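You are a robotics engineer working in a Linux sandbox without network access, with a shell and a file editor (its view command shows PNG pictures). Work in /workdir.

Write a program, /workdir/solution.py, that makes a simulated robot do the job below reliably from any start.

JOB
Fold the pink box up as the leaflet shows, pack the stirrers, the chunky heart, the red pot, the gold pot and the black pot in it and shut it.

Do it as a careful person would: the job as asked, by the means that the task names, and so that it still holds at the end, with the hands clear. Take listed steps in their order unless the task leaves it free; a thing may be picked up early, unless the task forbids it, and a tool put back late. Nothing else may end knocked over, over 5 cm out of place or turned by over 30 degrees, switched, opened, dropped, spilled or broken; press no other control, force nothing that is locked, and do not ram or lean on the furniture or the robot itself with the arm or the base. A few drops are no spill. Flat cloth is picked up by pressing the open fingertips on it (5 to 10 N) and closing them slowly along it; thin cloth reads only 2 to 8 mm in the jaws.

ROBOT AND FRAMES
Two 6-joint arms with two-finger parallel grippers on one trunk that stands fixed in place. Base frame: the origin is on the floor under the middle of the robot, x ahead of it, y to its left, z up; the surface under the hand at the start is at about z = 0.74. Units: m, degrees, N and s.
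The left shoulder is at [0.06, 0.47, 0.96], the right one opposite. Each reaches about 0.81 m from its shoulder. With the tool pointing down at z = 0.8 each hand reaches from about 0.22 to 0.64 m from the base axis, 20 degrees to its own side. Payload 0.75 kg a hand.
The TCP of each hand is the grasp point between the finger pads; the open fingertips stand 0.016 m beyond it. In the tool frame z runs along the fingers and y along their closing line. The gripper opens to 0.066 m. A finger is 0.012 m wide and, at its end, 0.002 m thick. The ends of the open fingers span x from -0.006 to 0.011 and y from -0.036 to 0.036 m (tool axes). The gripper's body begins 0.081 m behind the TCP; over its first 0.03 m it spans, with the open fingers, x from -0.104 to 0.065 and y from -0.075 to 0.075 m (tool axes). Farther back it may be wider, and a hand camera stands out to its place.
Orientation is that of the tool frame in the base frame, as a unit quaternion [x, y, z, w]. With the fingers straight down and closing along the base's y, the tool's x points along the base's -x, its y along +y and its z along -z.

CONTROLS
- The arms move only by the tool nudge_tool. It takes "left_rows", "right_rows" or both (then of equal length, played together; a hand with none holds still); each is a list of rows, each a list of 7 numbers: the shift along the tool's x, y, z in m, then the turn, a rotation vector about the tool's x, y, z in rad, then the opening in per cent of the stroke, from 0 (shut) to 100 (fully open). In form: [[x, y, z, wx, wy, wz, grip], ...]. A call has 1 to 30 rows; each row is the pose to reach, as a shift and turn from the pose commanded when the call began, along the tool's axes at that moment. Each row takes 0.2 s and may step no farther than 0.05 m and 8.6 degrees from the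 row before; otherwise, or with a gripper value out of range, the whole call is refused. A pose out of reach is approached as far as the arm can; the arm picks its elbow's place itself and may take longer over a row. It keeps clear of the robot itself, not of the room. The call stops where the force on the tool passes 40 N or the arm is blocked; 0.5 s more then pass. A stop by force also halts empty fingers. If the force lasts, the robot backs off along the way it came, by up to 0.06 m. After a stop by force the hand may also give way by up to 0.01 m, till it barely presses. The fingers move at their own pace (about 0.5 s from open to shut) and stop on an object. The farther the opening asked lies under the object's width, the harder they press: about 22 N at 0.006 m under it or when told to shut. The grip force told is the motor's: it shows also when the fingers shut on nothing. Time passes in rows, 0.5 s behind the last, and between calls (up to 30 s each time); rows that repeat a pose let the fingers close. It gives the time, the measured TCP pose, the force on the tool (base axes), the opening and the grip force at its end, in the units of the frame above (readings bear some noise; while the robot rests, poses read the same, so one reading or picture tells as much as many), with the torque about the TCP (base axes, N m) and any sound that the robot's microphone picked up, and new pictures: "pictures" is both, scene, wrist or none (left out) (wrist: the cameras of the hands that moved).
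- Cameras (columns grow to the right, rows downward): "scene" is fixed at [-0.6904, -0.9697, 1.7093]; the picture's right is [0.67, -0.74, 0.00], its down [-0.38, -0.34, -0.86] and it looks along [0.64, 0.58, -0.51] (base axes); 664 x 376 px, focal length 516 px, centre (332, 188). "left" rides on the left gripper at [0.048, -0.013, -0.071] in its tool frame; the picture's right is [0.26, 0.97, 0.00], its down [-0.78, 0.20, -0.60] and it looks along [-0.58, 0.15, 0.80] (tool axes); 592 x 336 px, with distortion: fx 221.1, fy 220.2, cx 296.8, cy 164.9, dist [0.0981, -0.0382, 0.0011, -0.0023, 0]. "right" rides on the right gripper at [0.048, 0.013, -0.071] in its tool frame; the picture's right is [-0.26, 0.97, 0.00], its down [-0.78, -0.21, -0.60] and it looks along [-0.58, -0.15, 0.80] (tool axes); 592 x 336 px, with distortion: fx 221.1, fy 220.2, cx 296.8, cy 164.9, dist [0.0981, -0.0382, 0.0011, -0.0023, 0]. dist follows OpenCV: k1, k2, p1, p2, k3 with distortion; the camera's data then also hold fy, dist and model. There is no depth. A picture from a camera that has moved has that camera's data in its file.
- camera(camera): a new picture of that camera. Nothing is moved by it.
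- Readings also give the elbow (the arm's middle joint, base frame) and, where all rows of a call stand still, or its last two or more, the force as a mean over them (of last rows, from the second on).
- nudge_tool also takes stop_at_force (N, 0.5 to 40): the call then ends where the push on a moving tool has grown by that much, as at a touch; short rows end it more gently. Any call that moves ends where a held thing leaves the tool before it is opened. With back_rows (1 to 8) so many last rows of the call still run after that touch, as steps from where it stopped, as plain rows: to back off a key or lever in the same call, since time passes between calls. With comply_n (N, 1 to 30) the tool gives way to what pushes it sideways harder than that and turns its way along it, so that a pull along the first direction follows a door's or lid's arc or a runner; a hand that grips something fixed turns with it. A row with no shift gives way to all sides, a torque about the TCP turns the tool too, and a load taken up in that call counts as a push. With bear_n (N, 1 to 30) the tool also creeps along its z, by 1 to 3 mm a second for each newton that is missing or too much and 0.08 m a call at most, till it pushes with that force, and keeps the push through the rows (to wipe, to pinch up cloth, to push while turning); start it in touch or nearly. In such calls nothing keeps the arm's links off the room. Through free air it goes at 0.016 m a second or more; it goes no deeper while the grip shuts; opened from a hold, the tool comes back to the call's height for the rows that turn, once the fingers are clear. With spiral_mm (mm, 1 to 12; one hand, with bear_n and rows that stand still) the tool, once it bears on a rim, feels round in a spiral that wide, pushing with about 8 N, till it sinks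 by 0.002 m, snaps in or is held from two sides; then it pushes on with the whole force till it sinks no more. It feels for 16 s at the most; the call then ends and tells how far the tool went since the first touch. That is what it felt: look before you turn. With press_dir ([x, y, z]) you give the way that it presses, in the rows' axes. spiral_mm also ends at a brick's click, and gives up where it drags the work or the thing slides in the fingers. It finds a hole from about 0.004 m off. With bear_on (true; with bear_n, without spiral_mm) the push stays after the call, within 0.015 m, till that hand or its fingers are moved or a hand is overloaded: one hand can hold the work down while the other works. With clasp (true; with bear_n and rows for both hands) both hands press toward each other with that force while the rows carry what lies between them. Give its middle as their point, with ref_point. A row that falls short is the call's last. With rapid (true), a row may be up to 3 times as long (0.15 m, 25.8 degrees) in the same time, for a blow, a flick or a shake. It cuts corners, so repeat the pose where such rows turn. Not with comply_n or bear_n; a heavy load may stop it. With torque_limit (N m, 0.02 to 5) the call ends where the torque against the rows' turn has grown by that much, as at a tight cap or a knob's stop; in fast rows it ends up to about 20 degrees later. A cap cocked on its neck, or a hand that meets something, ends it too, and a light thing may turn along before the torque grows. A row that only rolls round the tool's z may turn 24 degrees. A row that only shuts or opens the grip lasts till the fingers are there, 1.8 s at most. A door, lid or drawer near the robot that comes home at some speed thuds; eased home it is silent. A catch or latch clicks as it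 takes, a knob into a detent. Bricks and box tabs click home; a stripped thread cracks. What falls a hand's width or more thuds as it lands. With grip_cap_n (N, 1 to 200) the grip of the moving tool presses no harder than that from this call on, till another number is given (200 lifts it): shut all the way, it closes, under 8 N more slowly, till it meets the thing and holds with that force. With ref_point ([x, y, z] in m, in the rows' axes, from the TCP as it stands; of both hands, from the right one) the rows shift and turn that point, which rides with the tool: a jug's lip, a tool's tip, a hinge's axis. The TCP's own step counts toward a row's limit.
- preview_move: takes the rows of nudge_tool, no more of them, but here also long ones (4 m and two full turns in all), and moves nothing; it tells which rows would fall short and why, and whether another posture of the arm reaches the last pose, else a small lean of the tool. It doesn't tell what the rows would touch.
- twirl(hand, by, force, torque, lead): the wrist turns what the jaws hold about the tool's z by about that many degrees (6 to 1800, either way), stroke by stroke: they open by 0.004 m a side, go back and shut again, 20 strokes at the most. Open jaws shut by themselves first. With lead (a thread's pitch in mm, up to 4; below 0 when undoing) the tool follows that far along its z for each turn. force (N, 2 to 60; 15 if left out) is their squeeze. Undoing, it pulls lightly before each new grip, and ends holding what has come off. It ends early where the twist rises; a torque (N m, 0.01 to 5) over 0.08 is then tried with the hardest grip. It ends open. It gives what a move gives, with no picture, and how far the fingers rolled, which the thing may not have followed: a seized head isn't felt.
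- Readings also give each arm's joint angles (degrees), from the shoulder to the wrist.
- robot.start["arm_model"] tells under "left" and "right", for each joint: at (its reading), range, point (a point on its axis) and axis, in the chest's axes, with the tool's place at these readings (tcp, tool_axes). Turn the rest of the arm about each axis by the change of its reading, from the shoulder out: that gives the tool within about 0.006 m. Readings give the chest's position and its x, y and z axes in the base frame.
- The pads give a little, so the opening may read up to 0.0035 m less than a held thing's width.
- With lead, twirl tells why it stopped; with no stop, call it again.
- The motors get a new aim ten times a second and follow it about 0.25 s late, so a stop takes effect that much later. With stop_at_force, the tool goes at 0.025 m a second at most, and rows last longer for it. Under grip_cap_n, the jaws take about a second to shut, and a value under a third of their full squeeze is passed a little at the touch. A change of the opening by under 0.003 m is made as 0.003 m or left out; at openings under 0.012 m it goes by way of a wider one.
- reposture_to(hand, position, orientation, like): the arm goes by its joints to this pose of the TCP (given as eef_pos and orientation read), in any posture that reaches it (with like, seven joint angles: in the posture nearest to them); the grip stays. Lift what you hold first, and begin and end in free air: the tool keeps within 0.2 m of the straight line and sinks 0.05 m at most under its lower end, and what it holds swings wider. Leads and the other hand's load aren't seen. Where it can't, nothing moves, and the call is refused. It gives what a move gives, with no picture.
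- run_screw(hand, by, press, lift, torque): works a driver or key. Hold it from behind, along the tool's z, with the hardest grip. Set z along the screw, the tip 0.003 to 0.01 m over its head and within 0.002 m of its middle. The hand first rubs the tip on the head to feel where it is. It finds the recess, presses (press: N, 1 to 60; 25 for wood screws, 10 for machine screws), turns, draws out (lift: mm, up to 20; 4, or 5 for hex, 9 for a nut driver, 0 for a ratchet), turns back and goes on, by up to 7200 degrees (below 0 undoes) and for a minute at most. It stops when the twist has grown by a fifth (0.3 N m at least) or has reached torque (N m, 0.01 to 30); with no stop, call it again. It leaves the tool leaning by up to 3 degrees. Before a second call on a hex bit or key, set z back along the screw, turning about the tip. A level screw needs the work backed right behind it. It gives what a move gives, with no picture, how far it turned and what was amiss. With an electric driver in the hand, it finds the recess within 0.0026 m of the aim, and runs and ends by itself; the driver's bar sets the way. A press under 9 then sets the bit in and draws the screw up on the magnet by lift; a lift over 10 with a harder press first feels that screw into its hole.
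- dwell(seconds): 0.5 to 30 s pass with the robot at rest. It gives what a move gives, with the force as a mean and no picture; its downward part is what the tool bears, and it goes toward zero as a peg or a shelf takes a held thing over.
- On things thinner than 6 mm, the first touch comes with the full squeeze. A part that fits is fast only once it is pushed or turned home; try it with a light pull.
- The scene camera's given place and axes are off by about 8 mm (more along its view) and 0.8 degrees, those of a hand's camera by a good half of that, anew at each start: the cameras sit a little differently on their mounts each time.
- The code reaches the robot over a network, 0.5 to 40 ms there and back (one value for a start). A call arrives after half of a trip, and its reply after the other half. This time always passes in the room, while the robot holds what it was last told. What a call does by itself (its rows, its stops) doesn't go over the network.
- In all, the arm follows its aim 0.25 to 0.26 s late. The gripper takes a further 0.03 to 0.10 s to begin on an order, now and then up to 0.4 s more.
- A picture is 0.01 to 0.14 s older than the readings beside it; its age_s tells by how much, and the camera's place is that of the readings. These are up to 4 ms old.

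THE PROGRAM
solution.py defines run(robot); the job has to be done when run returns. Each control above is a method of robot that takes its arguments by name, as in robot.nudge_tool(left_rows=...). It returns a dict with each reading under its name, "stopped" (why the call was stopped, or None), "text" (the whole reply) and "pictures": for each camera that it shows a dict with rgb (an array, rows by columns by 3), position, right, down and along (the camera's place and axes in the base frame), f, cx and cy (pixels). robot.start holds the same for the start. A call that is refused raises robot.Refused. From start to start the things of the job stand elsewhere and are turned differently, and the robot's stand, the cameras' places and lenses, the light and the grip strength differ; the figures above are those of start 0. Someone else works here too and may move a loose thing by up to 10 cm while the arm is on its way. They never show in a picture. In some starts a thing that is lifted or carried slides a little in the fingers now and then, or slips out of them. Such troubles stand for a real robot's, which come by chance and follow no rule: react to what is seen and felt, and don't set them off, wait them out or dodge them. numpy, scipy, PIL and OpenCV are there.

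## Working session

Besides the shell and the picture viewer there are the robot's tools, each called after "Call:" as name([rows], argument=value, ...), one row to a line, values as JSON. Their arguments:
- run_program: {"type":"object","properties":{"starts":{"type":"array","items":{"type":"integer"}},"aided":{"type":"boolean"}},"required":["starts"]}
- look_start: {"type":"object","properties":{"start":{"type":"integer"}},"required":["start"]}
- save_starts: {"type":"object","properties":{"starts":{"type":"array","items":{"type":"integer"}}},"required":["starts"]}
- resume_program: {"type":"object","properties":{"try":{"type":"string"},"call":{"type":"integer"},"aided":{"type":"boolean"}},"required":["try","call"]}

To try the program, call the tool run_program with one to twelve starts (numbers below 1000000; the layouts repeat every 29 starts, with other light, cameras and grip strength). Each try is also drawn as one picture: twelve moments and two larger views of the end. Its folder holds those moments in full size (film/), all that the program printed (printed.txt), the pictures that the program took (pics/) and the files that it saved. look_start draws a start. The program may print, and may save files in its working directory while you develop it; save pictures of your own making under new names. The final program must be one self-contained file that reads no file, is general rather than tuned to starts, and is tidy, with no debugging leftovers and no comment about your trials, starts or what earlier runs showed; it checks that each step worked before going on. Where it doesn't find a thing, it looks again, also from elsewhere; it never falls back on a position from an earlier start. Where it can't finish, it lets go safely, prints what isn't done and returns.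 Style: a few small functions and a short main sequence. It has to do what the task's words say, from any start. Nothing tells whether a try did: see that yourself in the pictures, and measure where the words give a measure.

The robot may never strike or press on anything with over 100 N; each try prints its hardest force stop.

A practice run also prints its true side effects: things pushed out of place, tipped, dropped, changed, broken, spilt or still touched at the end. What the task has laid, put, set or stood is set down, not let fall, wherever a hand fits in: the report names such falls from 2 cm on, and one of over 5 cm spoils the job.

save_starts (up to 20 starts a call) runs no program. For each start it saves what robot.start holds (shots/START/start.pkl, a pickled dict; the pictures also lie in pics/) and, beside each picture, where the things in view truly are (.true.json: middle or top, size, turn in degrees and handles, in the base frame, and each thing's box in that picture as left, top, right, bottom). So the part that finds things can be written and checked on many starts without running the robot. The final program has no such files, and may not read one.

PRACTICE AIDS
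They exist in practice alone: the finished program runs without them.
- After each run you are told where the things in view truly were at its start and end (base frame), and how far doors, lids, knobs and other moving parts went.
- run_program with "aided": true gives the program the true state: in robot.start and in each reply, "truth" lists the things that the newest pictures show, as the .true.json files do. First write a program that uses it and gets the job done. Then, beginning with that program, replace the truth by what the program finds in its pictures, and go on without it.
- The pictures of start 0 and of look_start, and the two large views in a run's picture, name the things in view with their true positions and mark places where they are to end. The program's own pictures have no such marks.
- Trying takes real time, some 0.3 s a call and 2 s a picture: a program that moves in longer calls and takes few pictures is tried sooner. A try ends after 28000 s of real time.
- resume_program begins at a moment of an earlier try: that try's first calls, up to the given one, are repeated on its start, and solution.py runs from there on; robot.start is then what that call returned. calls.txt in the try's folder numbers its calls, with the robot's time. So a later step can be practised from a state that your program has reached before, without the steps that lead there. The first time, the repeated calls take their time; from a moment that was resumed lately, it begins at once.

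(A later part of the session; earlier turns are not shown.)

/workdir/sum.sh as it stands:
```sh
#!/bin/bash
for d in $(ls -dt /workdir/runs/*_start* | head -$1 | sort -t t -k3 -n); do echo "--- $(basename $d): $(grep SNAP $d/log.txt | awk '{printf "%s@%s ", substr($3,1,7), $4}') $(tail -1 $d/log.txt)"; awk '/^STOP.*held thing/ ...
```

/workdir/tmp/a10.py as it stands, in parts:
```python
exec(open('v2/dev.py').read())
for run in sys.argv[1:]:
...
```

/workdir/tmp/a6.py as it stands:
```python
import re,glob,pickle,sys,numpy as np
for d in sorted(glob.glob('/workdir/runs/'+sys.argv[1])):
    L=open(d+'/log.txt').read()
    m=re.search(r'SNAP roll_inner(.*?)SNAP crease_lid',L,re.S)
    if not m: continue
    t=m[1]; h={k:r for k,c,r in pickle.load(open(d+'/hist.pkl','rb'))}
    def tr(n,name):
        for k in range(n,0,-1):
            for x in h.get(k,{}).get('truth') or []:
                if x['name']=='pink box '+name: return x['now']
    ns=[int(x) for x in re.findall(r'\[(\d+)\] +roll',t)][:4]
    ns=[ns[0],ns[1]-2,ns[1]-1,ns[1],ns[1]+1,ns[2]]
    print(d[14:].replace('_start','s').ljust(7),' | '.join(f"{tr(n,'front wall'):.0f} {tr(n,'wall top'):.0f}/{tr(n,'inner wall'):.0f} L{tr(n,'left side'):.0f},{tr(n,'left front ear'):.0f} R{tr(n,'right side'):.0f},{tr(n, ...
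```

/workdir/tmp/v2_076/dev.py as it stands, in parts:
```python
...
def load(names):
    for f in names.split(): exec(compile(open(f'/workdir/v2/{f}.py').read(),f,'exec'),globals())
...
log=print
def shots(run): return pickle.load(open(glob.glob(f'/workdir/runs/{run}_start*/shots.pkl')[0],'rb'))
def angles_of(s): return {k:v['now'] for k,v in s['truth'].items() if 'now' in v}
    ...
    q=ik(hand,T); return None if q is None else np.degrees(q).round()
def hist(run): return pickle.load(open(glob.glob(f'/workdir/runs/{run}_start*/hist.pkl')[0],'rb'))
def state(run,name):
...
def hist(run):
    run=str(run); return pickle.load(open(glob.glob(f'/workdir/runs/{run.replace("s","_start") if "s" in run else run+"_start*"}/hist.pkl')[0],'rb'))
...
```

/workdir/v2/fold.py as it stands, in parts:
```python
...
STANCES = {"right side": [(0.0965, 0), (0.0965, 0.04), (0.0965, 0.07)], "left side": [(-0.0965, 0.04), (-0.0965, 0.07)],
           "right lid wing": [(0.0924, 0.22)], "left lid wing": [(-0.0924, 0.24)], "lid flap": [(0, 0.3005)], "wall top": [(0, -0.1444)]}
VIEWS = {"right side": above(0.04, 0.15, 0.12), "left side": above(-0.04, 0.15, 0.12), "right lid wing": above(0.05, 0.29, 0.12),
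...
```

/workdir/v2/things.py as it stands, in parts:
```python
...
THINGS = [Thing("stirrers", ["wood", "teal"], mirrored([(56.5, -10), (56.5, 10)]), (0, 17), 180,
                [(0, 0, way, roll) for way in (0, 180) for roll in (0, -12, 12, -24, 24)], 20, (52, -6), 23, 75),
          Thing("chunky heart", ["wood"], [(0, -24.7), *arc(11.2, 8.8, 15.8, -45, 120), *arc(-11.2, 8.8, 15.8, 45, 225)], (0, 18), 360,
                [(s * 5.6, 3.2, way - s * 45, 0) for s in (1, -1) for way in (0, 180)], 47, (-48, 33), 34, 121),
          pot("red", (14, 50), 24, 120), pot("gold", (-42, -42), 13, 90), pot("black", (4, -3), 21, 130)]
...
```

Call:
run_program(starts=[100,101,102,103,104,105,106,107], aided=true)

```text
start 100: the program ran to its end; ended at 1429 s after 709 calls; force stops 1, the hardest at 40 N; side effects: none; picture: runs/077_start100/film.png
truly, at the start (base frame, m): pink box middle [0.393, -0.103, 0.741], turned -168.0 degrees; stirrers middle [0.418, 0.23, 0.748], turned 139.0 degrees; pink box inside top [0.393, -0.105, 0.743], turned -168.0 degrees; chunky heart middle [0.305, 0.297, 0.749], turned -104.0 degrees; red pot middle [0.356, 0.388, 0.755], turned -101.0 degrees; gold pot middle [0.301, 0.194, 0.755], turned 132.0 degrees; black pot middle [0.322, 0.128, 0.755], turned -91.0 degrees; pink box right front ear middle [0.25, -0.019, 0.741], turned to -0.0 degrees (shut 90.0, open 0.0); pink box front wall middle [0.369, 0.007, 0.741], turned to -0.0 degrees (shut 90.0, open 0.0); pink box right side middle [0.274, -0.129, 0.741], turned to 0.0 degrees (shut 90.0, open 0.0); pink box wall top middle [0.363, 0.035, 0.741], turned to -0.0 degrees (shut 90.0, open 0.0); pink box inner wall middle [0.357, 0.062, 0.741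], turned to -0.0 degrees (shut 90.0, open 0.0); pink box right back ear middle [0.298, -0.238, 0.741], turned to 0.0 degrees (shut 90.0, open 0.0); pink box left front ear middle [0.488, 0.033, 0.741], turned to -0.0 degrees (shut 90.0, open 0.0); pink box back wall middle [0.417, -0.213, 0.741], turned to -0.0 degrees (shut 90.0, open 0.0); pink box left side middle [0.512, -0.077, 0.741], turned to 0.0 degrees (shut 90.0, open 0.0)
truly, at the end (base frame, m): pink box back wall middle [0.372, -0.151, 0.767], turned to 87.7 degrees (shut 90.0, open 0.0); pink box lid middle [0.372, -0.07, 0.789], turned to 94.6 degrees (shut 90.0, open 0.0); pink box right lid wing middle [0.279, -0.068, 0.769], turned to 88.3 degrees (shut 90.0, open 0.0); pink box wall top middle [0.371, 0.02, 0.793], turned to 89.5 degrees (shut 90.0, open 0.0); pink box right side middle [0.275, -0.064, 0.767], turned to 89.7 degrees (shut 90.0, open 0.0); pink box front wall middle [0.371, 0.024, 0.767], turned to 89.4 degrees (shut 90.0, open 0.0); pink box inner wall middle [0.371, 0.016, 0.767], turned to 89.7 degrees (shut 90.0, open 0.0); pink box left side middle [0.468, -0.063, 0.767], turned to 89.7 degrees (shut 90.0, open 0.0)
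truly, parts that move: pink box right front ear turns from 90 (shut) to 0 (open) degrees: -0 at the start, -1.4 to 147.8 on the way, 89.6 at the end; pink box front wall turns from 90 (shut) to 0 (open) degrees: -0 at the start, -2.5 to 90.7 on the way, 89.4 at the end; pink box right side turns from 90 (shut) to 0 (open) degrees: 0 at the start, 0 to 132.3 on the way, 89.7 at the end; pink box wall top turns from 90 (shut) to 0 (open) degrees: -0 at the start, -0.1 to 93.2 on the way, 89.5 at the end; pink box inner wall turns from 90 (shut) to 0 (open) degrees: -0 at the start, -0.1 to 110.1 on the way, 89.7 at the end; pink box right back ear turns from 90 (shut) to 0 (open) degrees: 0 at the start, -1.4 to 147.6 on the way, 89.5 at the end; pink box left front ear turns from 90 (shut) to 0 (open) degrees: -0 at the start, -14.6 to 145.2 on the way, 89.6 at the end; pink box back wall turns from 90 (shut) to 0 (open) degrees: -0 at the start, -0.3 to 90.5 on the way, 87.7 at the end
ended

start 101: the program ran to its end; ended at 1397 s after 703 calls; force stops 1, the hardest at 40 N; side effects: none; picture: runs/077_start101/film.png
truly, at the start (base frame, m): pink box middle [0.429, -0.071, 0.741], turned -176.0 degrees; stirrers middle [0.536, 0.284, 0.748], turned -153.0 degrees; pink box inside top [0.43, -0.073, 0.743], turned -176.0 degrees; chunky heart middle [0.334, 0.336, 0.749], turned 42.0 degrees; red pot middle [0.452, 0.183, 0.755], turned 75.0 degrees; gold pot middle [0.299, 0.249, 0.755], turned 72.0 degrees; pink box right side middle [0.308, -0.081, 0.741], turned to 0.0 degrees (shut 90.0, open 0.0); pink box right front ear middle [0.299, 0.031, 0.741], turned to -0.0 degrees (shut 90.0, open 0.0); pink box front wall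 middle [0.421, 0.041, 0.741], turned to -0.0 degrees (shut 90.0, open 0.0); pink box wall top middle [0.418, 0.07, 0.741], turned to -0.0 degrees (shut 90.0, open 0.0); pink box right back ear middle [0.316, -0.192, 0.741], turned to 0.0 degrees (shut 90.0, open 0.0); pink box inner wall middle [0.416, 0.098, 0.741], turned to -0.0 degrees (shut 90.0, open 0.0); pink box back wall middle [0.438, -0.183, 0.741], turned to -0.0 degrees (shut 90.0, open 0.0); pink box left side middle [0.551, -0.062, 0.741], turned to 0.0 degrees (shut 90.0, open 0.0); pink box left front ear middle [0.542, 0.05, 0.741], turned to -0.0 degrees (shut 90.0, open 0.0); pink box left back ear middle [0.56, -0.173, 0.741], turned to 0.0 degrees (shut 90.0, open 0.0)
truly, at the end (base frame, m): pink box back wall middle [0.369, -0.152, 0.767], turned to 87.7 degrees (shut 90.0, open 0.0); pink box lid middle [0.369, -0.072, 0.789], turned to 94.7 degrees (shut 90.0, open 0.0); pink box wall top middle [0.37, 0.019, 0.792], turned to 91.4 degrees (shut 90.0, open 0.0); pink box right lid wing middle [0.277, -0.069, 0.769], turned to 90.0 degrees (shut 90.0, open 0.0); pink box right side middle [0.273, -0.064, 0.767], turned to 89.7 degrees (shut 90.0, open 0.0); pink box front wall middle [0.37, 0.022, 0.767], turned to 89.5 degrees (shut 90.0, open 0.0); pink box inner wall middle [0.37, 0.015, 0.767], turned to 89.1 degrees (shut 90.0, open 0.0); pink box left side middle [0.466, -0.065, 0.767], turned to 89.7 degrees (shut 90.0, open 0.0)
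truly, parts that move: pink box right side turns from 90 (shut) to 0 (open) degrees: 0 at the start, 0 to 125.2 on the way, 89.7 at the end; pink box right front ear turns from 90 (shut) to 0 (open) degrees: -0 at the start, -1 to 147.7 on the way, 89.6 at the end; pink box front wall turns from 90 (shut) to 0 (open) degrees: -0 at the start, -1.3 to 90.8 on the way, 89.5 at the end; pink box wall top turns from 90 (shut) to 0 (open) degrees: -0 at the start, -0.1 to 93.9 on the way, 91.4 at the end; pink box right back ear turns from 90 (shut) to 0 (open) degrees: 0 at the start, -1 to 148.5 on the way, 89.5 at the end; pink box inner wall turns from 90 (shut) to 0 (open) degrees: -0 at the start, -0.8 to 109.7 on the way, 89.1 at the end; pink box back wall turns from 90 (shut) to 0 (open) degrees: -0 at the start, -1.4 to 90.5 on the way, 87.7 at the end; pink box left side turns from 90 (shut) to 0 (open) degrees: 0 at the start, 0 to 143 on the way, 89.7 at the end
ended

start 102: the program ran to its end; ended at 1459 s after 749 calls; force stops 1, the hardest at 40 N; side effects: none; picture: runs/077_start102/film.png
truly, at the start (base frame, m): pink box middle [0.293, -0.137, 0.741], turned 152.0 degrees; stirrers middle [0.445, 0.111, 0.748], turned 39.0 degrees; pink box inside top [0.292, -0.138, 0.743], turned 152.0 degrees; chunky heart middle [0.289, 0.336, 0.749], turned 176.0 degrees; red pot middle [0.284, 0.165, 0.755], turned 173.0 degrees; gold pot middle [0.333, 0.244, 0.755], turned 142.0 degrees; black pot middle [0.445, 0.3, 0.755], turned -108.0 degrees; pink box right front ear middle [0.238, 0.02, 0.741], turned to -0.0 degrees (shut 90.0, open 0.0); pink box front wall middle [0.345, -0.037, 0.741], turned to -0.0 degrees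 (shut 90.0, open 0.0); pink box wall top middle [0.359, -0.012, 0.741], turned to -0.0 degrees (shut 90.0, open 0.0); pink box inner wall middle [0.372, 0.013, 0.741], turned to -0.0 degrees (shut 90.0, open 0.0); pink box right side middle [0.185, -0.079, 0.741], turned to 0.0 degrees (shut 90.0, open 0.0); pink box left front ear middle [0.453, -0.094, 0.741], turned to -0.0 degrees (shut 90.0, open 0.0); pink box left side middle [0.401, -0.194, 0.741], turned to 0.0 degrees (shut 90.0, open 0.0); pink box back wall middle [0.24, -0.236, 0.741], turned to -0.0 degrees (shut 90.0, open 0.0); box leaflet middle [0.615, -0.063, 0.873], turned -90.0 degrees
truly, at the end (base frame, m): pink box back wall middle [0.373, -0.153, 0.767], turned to 87.7 degrees (shut 90.0, open 0.0); pink box lid middle [0.372, -0.073, 0.789], turned to 94.6 degrees (shut 90.0, open 0.0); pink box wall top middle [0.371, 0.018, 0.793], turned to 88.8 degrees (shut 90.0, open 0.0); pink box right lid wing middle [0.28, -0.071, 0.769], turned to 89.9 degrees (shut 90.0, open 0.0); pink box right side middle [0.276, -0.067, 0.767], turned to 89.7 degrees (shut 90.0, open 0.0); pink box front wall middle [0.371, 0.021, 0.767], turned to 89.4 degrees (shut 90.0, open 0.0); pink box inner wall middle [0.371, 0.014, 0.768], turned to 90.4 degrees (shut 90.0, open 0.0); pink box left side middle [0.469, -0.064, 0.767], turned to 89.7 degrees (shut 90.0, open 0.0); box leaflet middle [0.618, -0.062, 0.873], turned -90.0 degrees
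truly, parts that move: pink box right front ear turns from 90 (shut) to 0 (open) degrees: -0 at the start, -0.1 to 148 on the way, 89.6 at the end; pink box front wall turns from 90 (shut) to 0 (open) degrees: -0 at the start, -1 to 91.1 on the way, 89.4 at the end; pink box wall top turns from 90 (shut) to 0 (open) degrees: -0 at the start, -0.1 to 92.2 on the way, 88.8 at the end; pink box inner wall turns from 90 (shut) to 0 (open) degrees: -0 at the start, -1.3 to 110.1 on the way, 90.4 at the end; pink box right side turns from 90 (shut) to 0 (open) degrees: 0 at the start, 0 to 131.1 on the way, 89.7 at the end; pink box left front ear turns from 90 (shut) to 0 (open) degrees: -0 at the start, -11.9 to 146.1 on the way, 89.6 at the end; pink box left side turns from 90 (shut) to 0 (open) degrees: 0 at the start, 0 to 140.1 on the way, 89.7 at the end; pink box back wall turns from 90 (shut) to 0 (open) degrees: -0 at the start, -0.3 to 90.5 on the way, 87.7 at the end
ended

start 103: the program ran to its end; ended at 1407 s after 704 calls; force stops 0; side effects: none; picture: runs/077_start103/film.png
truly, at the start (base frame, m): pink box middle [0.366, -0.132, 0.741], turned 168.0 degrees; stirrers middle [0.503, 0.084, 0.748], turned -69.0 degrees; pink box inside top [0.366, -0.134, 0.743], turned 168.0 degrees; chunky heart middle [0.359, 0.142, 0.749], turned 98.0 degrees; red pot middle [0.337, 0.29, 0.755], turned -30.0 degrees; gold pot middle [0.413, 0.312, 0.755], turned -179.0 degrees; black pot middle [0.47, 0.315, 0.755], turned 169.0 degrees; pink box front wall middle [0.39, -0.023, 0.741], turned to -0.0 degrees (shut 90.0, open 0.0); pink box wall top middle [0.396, 0.006, 0.741], turned to -0.0 degrees (shut 90.0, open 0.0);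 pink box right front ear middle [0.27, 0.003, 0.741], turned to -0.0 degrees (shut 90.0, open 0.0); pink box inner wall middle [0.402, 0.033, 0.741], turned to -0.0 degrees (shut 90.0, open 0.0); pink box right side middle [0.247, -0.107, 0.741], turned to 0.0 degrees (shut 90.0, open 0.0); pink box left front ear middle [0.509, -0.048, 0.741], turned to -0.0 degrees (shut 90.0, open 0.0); pink box left side middle [0.486, -0.158, 0.741], turned to 0.0 degrees (shut 90.0, open 0.0); pink box back wall middle [0.343, -0.242, 0.741], turned to -0.0 degrees (shut 90.0, open 0.0); pink box right back ear middle [0.223, -0.216, 0.741], turned to 0.0 degrees (shut 90.0, open 0.0)
truly, at the end (base frame, m): pink box back wall middle [0.37, -0.159, 0.767], turned to 87.7 degrees (shut 90.0, open 0.0); pink box lid middle [0.371, -0.078, 0.789], turned to 94.6 degrees (shut 90.0, open 0.0); pink box wall top middle [0.372, 0.012, 0.793], turned to 89.2 degrees (shut 90.0, open 0.0); pink box right lid wing middle [0.278, -0.075, 0.769], turned to 88.0 degrees (shut 90.0, open 0.0); pink box right side middle [0.274, -0.07, 0.767], turned to 89.6 degrees (shut 90.0, open 0.0); pink box front wall middle [0.372, 0.016, 0.767], turned to 89.4 degrees (shut 90.0, open 0.0); pink box inner wall middle [0.372, 0.008, 0.768], turned to 90.0 degrees (shut 90.0, open 0.0); pink box left side middle [0.468, -0.073, 0.767], turned to 89.6 degrees (shut 90.0, open 0.0)
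truly, parts that move: pink box front wall turns from 90 (shut) to 0 (open) degrees: -0 at the start, -2.1 to 90.8 on the way, 89.4 at the end; pink box wall top turns from 90 (shut) to 0 (open) degrees: -0 at the start, -0.1 to 92.9 on the way, 89.2 at the end; pink box right front ear turns from 90 (shut) to 0 (open) degrees: -0 at the start, -0.4 to 147.8 on the way, 89.6 at the end; pink box inner wall turns from 90 (shut) to 0 (open) degrees: -0 at the start, -0.8 to 109.6 on the way, 90 at the end; pink box right side turns from 90 (shut) to 0 (open) degrees: 0 at the start, 0 to 129.2 on the way, 89.6 at the end; pink box left front ear turns from 90 (shut) to 0 (open) degrees: -0 at the start, -22.8 to 146.3 on the way, 89.6 at the end; pink box left side turns from 90 (shut) to 0 (open) degrees: 0 at the start, 0 to 144.4 on the way, 89.6 at the end; pink box back wall turns from 90 (shut) to 0 (open) degrees: -0 at the start, -0.6 to 90.5 on the way, 87.7 at the end
ended

start 104: the program ran to its end; ended at 1409 s after 707 calls; force stops 2, the hardest at 40 N; side effects: none; picture: runs/077_start104/film.png
truly, at the start (base frame, m): pink box middle [0.367, -0.12, 0.741], turned 163.0 degrees; stirrers middle [0.55, 0.141, 0.748], turned -103.0 degrees; pink box inside top [0.367, -0.122, 0.743], turned 163.0 degrees; chunky heart middle [0.576, 0.313, 0.749], turned 178.0 degrees; red pot middle [0.38, 0.13, 0.755], turned -117.0 degrees; gold pot middle [0.315, 0.187, 0.755], turned 120.0 degrees; black pot middle [0.475, 0.199, 0.755], turned -55.0 degrees; pink box right side middle [0.25, -0.084, 0.741], turned to 0.0 degrees (shut 90.0, open 0.0); pink box front wall middle [0.4, -0.013, 0.741], turned to -0.0 degrees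 (shut 90.0, open 0.0); pink box right front ear middle [0.284, 0.023, 0.741], turned to -0.0 degrees (shut 90.0, open 0.0); pink box wall top middle [0.409, 0.015, 0.741], turned to -0.0 degrees (shut 90.0, open 0.0); pink box back wall middle [0.334, -0.227, 0.741], turned to -0.0 degrees (shut 90.0, open 0.0); pink box right back ear middle [0.218, -0.191, 0.741], turned to 0.0 degrees (shut 90.0, open 0.0); pink box inner wall middle [0.417, 0.042, 0.741], turned to -0.0 degrees (shut 90.0, open 0.0); pink box left side middle [0.484, -0.156, 0.741], turned to 0.0 degrees (shut 90.0, open 0.0); pink box left front ear middle [0.517, -0.048, 0.741], turned to -0.0 degrees (shut 90.0, open 0.0)
truly, at the end (base frame, m): pink box back wall middle [0.364, -0.159, 0.767], turned to 87.7 degrees (shut 90.0, open 0.0); pink box lid middle [0.364, -0.078, 0.789], turned to 94.6 degrees (shut 90.0, open 0.0); pink box right lid wing middle [0.271, -0.076, 0.769], turned to 88.6 degrees (shut 90.0, open 0.0); pink box wall top middle [0.364, 0.013, 0.793], turned to 89.0 degrees (shut 90.0, open 0.0); pink box right side middle [0.267, -0.071, 0.767], turned to 89.7 degrees (shut 90.0, open 0.0); pink box front wall middle [0.364, 0.016, 0.767], turned to 89.4 degrees (shut 90.0, open 0.0); pink box inner wall middle [0.364, 0.009, 0.768], turned to 90.2 degrees (shut 90.0, open 0.0); pink box left side middle [0.461, -0.071, 0.767], turned to 89.7 degrees (shut 90.0, open 0.0)
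truly, parts that move: pink box right side turns from 90 (shut) to 0 (open) degrees: 0 at the start, 0 to 128 on the way, 89.7 at the end; pink box front wall turns from 90 (shut) to 0 (open) degrees: -0 at the start, -1.6 to 90.8 on the way, 89.4 at the end; pink box right front ear turns from 90 (shut) to 0 (open) degrees: -0 at the start, -0.3 to 147.8 on the way, 89.6 at the end; pink box wall top turns from 90 (shut) to 0 (open) degrees: -0 at the start, -0.1 to 92.4 on the way, 89 at the end; pink box back wall turns from 90 (shut) to 0 (open) degrees: -0 at the start, -0.9 to 90.5 on the way, 87.7 at the end; pink box right back ear turns from 90 (shut) to 0 (open) degrees: 0 at the start, 0 to 148 on the way, 89.5 at the end; pink box inner wall turns from 90 (shut) to 0 (open) degrees: -0 at the start, -1 to 110 on the way, 90.2 at the end; pink box left side turns from 90 (shut) to 0 (open) degrees: 0 at the start, 0 to 140.8 on the way, 89.7 at the end
ended

start 105: the program ran to its end; ended at 1397 s after 701 calls; force stops 0; side effects: none; picture: runs/077_start105/film.png
truly, at the start (base frame, m): pink box middle [0.412, -0.142, 0.741], turned -169.0 degrees; stirrers middle [0.283, 0.28, 0.748], turned -72.0 degrees; pink box inside top [0.412, -0.144, 0.743], turned -169.0 degrees; chunky heart middle [0.376, 0.243, 0.749], turned -104.0 degrees; red pot middle [0.318, 0.14, 0.755], turned -164.0 degrees; gold pot middle [0.58, 0.227, 0.755], turned 98.0 degrees; black pot middle [0.396, 0.155, 0.755], turned -22.0 degrees; pink box right front ear middle [0.271, -0.054, 0.741], turned to -0.0 degrees (shut 90.0, open 0.0); pink box right side middle [0.292, -0.165, 0.741], turned to 0.0 degrees (shut 90.0, open 0.0);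 pink box front wall middle [0.391, -0.032, 0.741], turned to -0.0 degrees (shut 90.0, open 0.0); pink box wall top middle [0.386, -0.003, 0.741], turned to -0.0 degrees (shut 90.0, open 0.0); pink box inner wall middle [0.381, 0.024, 0.741], turned to -0.0 degrees (shut 90.0, open 0.0); pink box right back ear middle [0.312, -0.274, 0.741], turned to 0.0 degrees (shut 90.0, open 0.0); pink box left front ear middle [0.511, -0.009, 0.741], turned to -0.0 degrees (shut 90.0, open 0.0); pink box back wall middle [0.432, -0.253, 0.741], turned to -0.0 degrees (shut 90.0, open 0.0); pink box left side middle [0.532, -0.12, 0.741], turned to 0.0 degrees (shut 90.0, open 0.0)
truly, at the end (base frame, m): pink box middle [0.377, -0.064, 0.741], turned -180.0 degrees; pink box back wall middle [0.378, -0.152, 0.767], turned to 87.7 degrees (shut 90.0, open 0.0); pink box lid middle [0.377, -0.071, 0.789], turned to 94.6 degrees (shut 90.0, open 0.0); pink box right lid wing middle [0.285, -0.07, 0.769], turned to 89.7 degrees (shut 90.0, open 0.0); pink box wall top middle [0.377, 0.019, 0.792], turned to 90.6 degrees (shut 90.0, open 0.0); pink box right side middle [0.281, -0.065, 0.767], turned to 89.7 degrees (shut 90.0, open 0.0); pink box front wall middle [0.377, 0.023, 0.767], turned to 89.5 degrees (shut 90.0, open 0.0); pink box inner wall middle [0.377, 0.016, 0.767], turned to 88.9 degrees (shut 90.0, open 0.0); pink box left side middle [0.474, -0.064, 0.767], turned to 89.7 degrees (shut 90.0, open 0.0)
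truly, parts that move: pink box right front ear turns from 90 (shut) to 0 (open) degrees: -0 at the start, -0.9 to 147.7 on the way, 89.6 at the end; pink box right side turns from 90 (shut) to 0 (open) degrees: 0 at the start, 0 to 129.5 on the way, 89.7 at the end; pink box front wall turns from 90 (shut) to 0 (open) degrees: -0 at the start, -1.4 to 90.9 on the way, 89.5 at the end; pink box wall top turns from 90 (shut) to 0 (open) degrees: -0 at the start, -0.1 to 93.8 on the way, 90.6 at the end; pink box inner wall turns from 90 (shut) to 0 (open) degrees: -0 at the start, -1.3 to 109.6 on the way, 88.9 at the end; pink box right back ear turns from 90 (shut) to 0 (open) degrees: 0 at the start, -0.9 to 147.8 on the way, 89.5 at the end; pink box left front ear turns from 90 (shut) to 0 (open) degrees: -0 at the start, -10.8 to 145.8 on the way, 89.6 at the end; pink box back wall turns from 90 (shut) to 0 (open) degrees: -0 at the start, -0.4 to 90.5 on the way, 87.7 at the end
ended

start 106: the program ran to its end; ended at 1352 s after 671 calls; force stops 0; side effects: none; picture: runs/077_start106/film.png
truly, at the start (base frame, m): pink box middle [0.397, -0.094, 0.741], turned 152.0 degrees; stirrers middle [0.526, 0.321, 0.748], turned 136.0 degrees; pink box inside top [0.396, -0.095, 0.743], turned 152.0 degrees; chunky heart middle [0.501, 0.216, 0.749], turned -38.0 degrees; red pot middle [0.421, 0.242, 0.755], turned 65.0 degrees; gold pot middle [0.396, 0.324, 0.755], turned -111.0 degrees; black pot middle [0.333, 0.239, 0.755], turned -169.0 degrees; pink box right side middle [0.289, -0.037, 0.741], turned to 0.0 degrees (shut 90.0, open 0.0); pink box right front ear middle [0.341, 0.063, 0.741], turned to -0.0 degrees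 (shut 90.0, open 0.0); pink box right back ear middle [0.237, -0.136, 0.741], turned to 0.0 degrees (shut 90.0, open 0.0); pink box front wall middle [0.449, 0.005, 0.741], turned to -0.0 degrees (shut 90.0, open 0.0); pink box wall top middle [0.463, 0.031, 0.741], turned to -0.0 degrees (shut 90.0, open 0.0); pink box inner wall middle [0.476, 0.056, 0.741], turned to -0.0 degrees (shut 90.0, open 0.0); pink box back wall middle [0.344, -0.193, 0.741], turned to -0.0 degrees (shut 90.0, open 0.0); pink box right lid wing middle [0.194, -0.238, 0.741], turned to 0.0 degrees (shut 90.0, open 0.0); pink box left side middle [0.505, -0.151, 0.741], turned to 0.0 degrees (shut 90.0, open 0.0)
truly, at the end (base frame, m): pink box back wall middle [0.369, -0.158, 0.767], turned to 87.7 degrees (shut 90.0, open 0.0); pink box lid middle [0.37, -0.077, 0.789], turned to 94.6 degrees (shut 90.0, open 0.0); pink box wall top middle [0.371, 0.013, 0.793], turned to 89.0 degrees (shut 90.0, open 0.0); pink box right lid wing middle [0.278, -0.073, 0.769], turned to 89.2 degrees (shut 90.0, open 0.0); pink box right side middle [0.273, -0.069, 0.767], turned to 89.7 degrees (shut 90.0, open 0.0); pink box front wall middle [0.371, 0.017, 0.767], turned to 89.4 degrees (shut 90.0, open 0.0); pink box inner wall middle [0.371, 0.01, 0.768], turned to 90.2 degrees (shut 90.0, open 0.0); pink box left side middle [0.467, -0.072, 0.767], turned to 89.7 degrees (shut 90.0, open 0.0)
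truly, parts that move: pink box right side turns from 90 (shut) to 0 (open) degrees: 0 at the start, 0 to 124.1 on the way, 89.7 at the end; pink box right front ear turns from 90 (shut) to 0 (open) degrees: -0 at the start, -0.5 to 147.9 on the way, 89.6 at the end; pink box right back ear turns from 90 (shut) to 0 (open) degrees: 0 at the start, 0 to 148.1 on the way, 89.5 at the end; pink box front wall turns from 90 (shut) to 0 (open) degrees: -0 at the start, -2.3 to 90.7 on the way, 89.4 at the end; pink box wall top turns from 90 (shut) to 0 (open) degrees: -0 at the start, -0.1 to 92.6 on the way, 89 at the end; pink box inner wall turns from 90 (shut) to 0 (open) degrees: -0 at the start, -0.9 to 109.6 on the way, 90.2 at the end; pink box back wall turns from 90 (shut) to 0 (open) degrees: -0 at the start, -1.3 to 90.5 on the way, 87.7 at the end; pink box right lid wing turns from 90 (shut) to 0 (open) degrees: 0 at the start, 0 to 151.2 on the way, 89.2 at the end
ended

start 107: the program ran to its end; ended at 1442 s after 721 calls; force stops 1, the hardest at 40 N; side effects: none; picture: runs/077_start107/film.png
truly, at the start (base frame, m): pink box middle [0.382, -0.135, 0.741], turned 173.0 degrees; stirrers middle [0.476, 0.176, 0.748], turned -93.0 degrees; pink box inside top [0.382, -0.136, 0.743], turned 173.0 degrees; chunky heart middle [0.579, 0.203, 0.749], turned -89.0 degrees; red pot middle [0.386, 0.18, 0.755], turned -136.0 degrees; gold pot middle [0.303, 0.199, 0.755], turned -81.0 degrees; black pot middle [0.461, 0.333, 0.755], turned 150.0 degrees; pink box front wall middle [0.397, -0.023, 0.741], turned to -0.0 degrees (shut 90.0, open 0.0); pink box wall top middle [0.4, 0.005, 0.741], turned to -0.0 degrees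 (shut 90.0, open 0.0); pink box right front ear middle [0.276, -0.008, 0.741], turned to -0.0 degrees (shut 90.0, open 0.0); pink box inner wall middle [0.404, 0.033, 0.741], turned to -0.0 degrees (shut 90.0, open 0.0); pink box right side middle [0.261, -0.119, 0.741], turned to 0.0 degrees (shut 90.0, open 0.0); pink box left front ear middle [0.518, -0.038, 0.741], turned to -0.0 degrees (shut 90.0, open 0.0); pink box left side middle [0.504, -0.15, 0.741], turned to 0.0 degrees (shut 90.0, open 0.0); pink box back wall middle [0.368, -0.246, 0.741], turned to -0.0 degrees (shut 90.0, open 0.0); pink box right back ear middle [0.247, -0.23, 0.741], turned to 0.0 degrees (shut 90.0, open 0.0)
truly, at the end (base frame, m): pink box back wall middle [0.372, -0.157, 0.767], turned to 87.7 degrees (shut 90.0, open 0.0); pink box lid middle [0.373, -0.076, 0.789], turned to 94.6 degrees (shut 90.0, open 0.0); pink box wall top middle [0.374, 0.014, 0.793], turned to 90.1 degrees (shut 90.0, open 0.0); pink box right lid wing middle [0.281, -0.073, 0.769], turned to 90.6 degrees (shut 90.0, open 0.0); pink box right side middle [0.277, -0.068, 0.767], turned to 89.7 degrees (shut 90.0, open 0.0); pink box front wall middle [0.374, 0.018, 0.767], turned to 89.4 degrees (shut 90.0, open 0.0); pink box inner wall middle [0.374, 0.011, 0.767], turned to 89.1 degrees (shut 90.0, open 0.0); pink box left side middle [0.47, -0.07, 0.767], turned to 89.7 degrees (shut 90.0, open 0.0)
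truly, parts that move: pink box front wall turns from 90 (shut) to 0 (open) degrees: -0 at the start, -1.9 to 90.7 on the way, 89.4 at the end; pink box wall top turns from 90 (shut) to 0 (open) degrees: -0 at the start, -0.1 to 93.8 on the way, 90.1 at the end; pink box right front ear turns from 90 (shut) to 0 (open) degrees: -0 at the start, -0.6 to 147.6 on the way, 89.6 at the end; pink box inner wall turns from 90 (shut) to 0 (open) degrees: -0 at the start, -1.2 to 109.4 on the way, 89.1 at the end; pink box right side turns from 90 (shut) to 0 (open) degrees: 0 at the start, 0 to 128.4 on the way, 89.7 at the end; pink box left front ear turns from 90 (shut) to 0 (open) degrees: -0 at the start, -14 to 144.9 on the way, 89.6 at the end; pink box left side turns from 90 (shut) to 0 (open) degrees: 0 at the start, 0 to 141 on the way, 89.7 at the end; pink box back wall turns from 90 (shut) to 0 (open) degrees: -0 at the start, -0.4 to 90.5 on the way, 87.7 at the end
ended
```

```bash
cd /workdir && ./sum.sh 8; cat > tmp/end.py <<'EOF'
exec(open('v2/dev.py').read())
for d in sorted(glob.glob('/workdir/runs/'+sys.argv[1])):
    try: H=pickle.load(open(d+'/hist.pkl','rb'))
    except Exception: continue
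    T={}
    for k,c,r in H: T.update({x['name'].replace('pink box ',''):x for x in r.get('truth') or []})
    if not T: continue
    a,b=np.array(T['back wall']['centre']),np.array(T['front wall']['centre']); c=(a+b)/2
    print(d[14:].replace('_start','s'),' '.join(f"{t.name[:3]}({1e3*(c[0]-T[t.name]['centre'][0]):.0f},{1e3*(c[1]-T[t.name]['centre'][1]):.0f},{1e3*(T[t.name]['centre'][2]-.74):.0f},t{T[t.name]['tilt']})" for t in THINGS),[round(T[k]['now']) for k in ('back wall','lid','lid flap','left lid wing','right lid wing')])
EOF
python3 tmp/end.py '077*'; python3 tmp/a6.py '077*' | cut -c1-100
```

```text
--- 077_start100: raise_s@28 fold_ea@193 raise_f@257 roll_in@292 crease_@347 raise_b@548 pack@569 shut@674 end@709  real 713 cpu 61
s41 FORCE430 
--- 077_start101: raise_s@28 fold_ea@197 raise_f@261 roll_in@296 crease_@353 raise_b@540 pack@561 shut@668 end@703  real 707 cpu 58
s134 s135 FORCE179 s425 
--- 077_start102: raise_s@29 fold_ea@231 raise_f@295 roll_in@330 crease_@387 raise_b@580 pack@601 shut@714 end@749  real 746 cpu 64
SHORT27(r,(row 7: the arm would meet the robot's body) OFF28r s195 s196 s215 FORCE469 
--- 077_start103: raise_s@28 fold_ea@191 raise_f@255 roll_in@306 crease_@365 raise_b@550 pack@571 shut@669 end@704  real 714 cpu 56
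s100 s337 
--- 077_start104: raise_s@28 fold_ea@192 raise_f@256 roll_in@291 crease_@346 raise_b@548 pack@569 shut@672 end@707  real 701 cpu 60
s173 s174 FORCE428 FORCE431 
--- 077_start105: raise_s@28 fold_ea@176 raise_f@240 roll_in@275 crease_@330 raise_b@523 pack@544 shut@666 end@701  real 724 cpu 66

--- 077_start106: raise_s@28 fold_ea@175 raise_f@239 roll_in@274 crease_@329 raise_b@514 pack@535 shut@636 end@671  real 689 cpu 58

--- 077_start107: raise_s@28 fold_ea@207 raise_f@271 roll_in@306 crease_@361 raise_b@561 pack@582 shut@686 end@721  real 726 cpu 60
FORCE97 s191 
077s100 sti(51,-5,11,t0) chu(-44,36,12,t0) red(15,48,18,t0) gol(-43,-44,18,t0) bla(5,-6,18,t0) [88, 95, 85, 96, 88]
077s101 sti(52,-12,11,t0) chu(-44,44,12,t0) red(18,51,18,t0) gol(-40,-40,18,t0) bla(7,-4,18,t0) [88, 95, 84, 88, 90]
077s102 sti(52,-9,11,t0) chu(-39,35,12,t0) red(19,49,18,t0) gol(-38,-46,18,t0) bla(11,-8,18,t0) [88, 95, 85, 95, 90]
077s103 sti(51,-3,11,t0) chu(-51,38,12,t0) red(15,52,18,t0) gol(-40,-40,18,t0) bla(6,-5,18,t0) [88, 95, 85, 97, 88]
077s104 sti(55,-5,11,t0) chu(-48,30,12,t0) red(19,51,18,t0) gol(-39,-44,18,t0) bla(7,-3,18,t0) [88, 95, 85, 95, 89]
077s105 sti(54,-8,11,t0) chu(-40,34,12,t0) red(14,50,18,t0) gol(-41,-42,18,t0) bla(5,-3,18,t0) [88, 95, 85, 96, 90]
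077s106 sti(53,-10,11,t0) chu(-38,34,12,t0) red(16,51,18,t0) gol(-41,-43,18,t0) bla(6,-6,18,t0) [88, 95, 85, 95, 89]
077s107 sti(55,1,11,t0) chu(-55,35,12,t0) red(14,50,18,t0) gol(-41,-44,18,t0) bla(2,-2,18,t0) [88, 95, 85, 94, 91]
077s100 74 14/6 L83,87 R86,88 | 91 35/16 L83,93 R86,95 | 85 74/17 L86,91 R86,89 | 87 74/36 L87,92 R8
077s101 76 15/2 L84,87 R86,88 | 91 38/12 L84,93 R86,94 | 87 75/12 L86,93 R87,91 | 87 82/23 L88,92 R8
077s102 76 14/2 L82,87 R86,88 | 91 38/12 L82,95 R85,101 | 90 70/14 L85,97 R86,95 | 91 75/26 L88,98 R
077s103 74 19/2 L85,87 R86,88 | 91 43/11 L85,93 R86,93 | 88 77/14 L87,94 R87,93 | 90 78/26 L88,96 R8
077s104 74 14/2 L83,87 R86,88 | 91 41/12 L83,94 R86,98 | 85 80/15 L87,90 R87,90 | 86 77/36 L88,91 R8
077s105 74 14/2 L83,87 R86,88 | 91 39/12 L82,94 R86,98 | 87 76/13 L86,94 R87,92 | 88 78/31 L88,94 R8
077s106 74 14/2 L84,87 R86,88 | 91 39/12 L84,93 R85,94 | 88 75/14 L86,95 R86,94 | 89 77/26 L88,95 R8
077s107 75 14/2 L82,87 R87,88 | 91 41/12 L82,95 R87,94 | 88 78/13 L87,95 R88,91 | 90 85/23 L89,95 R8
```

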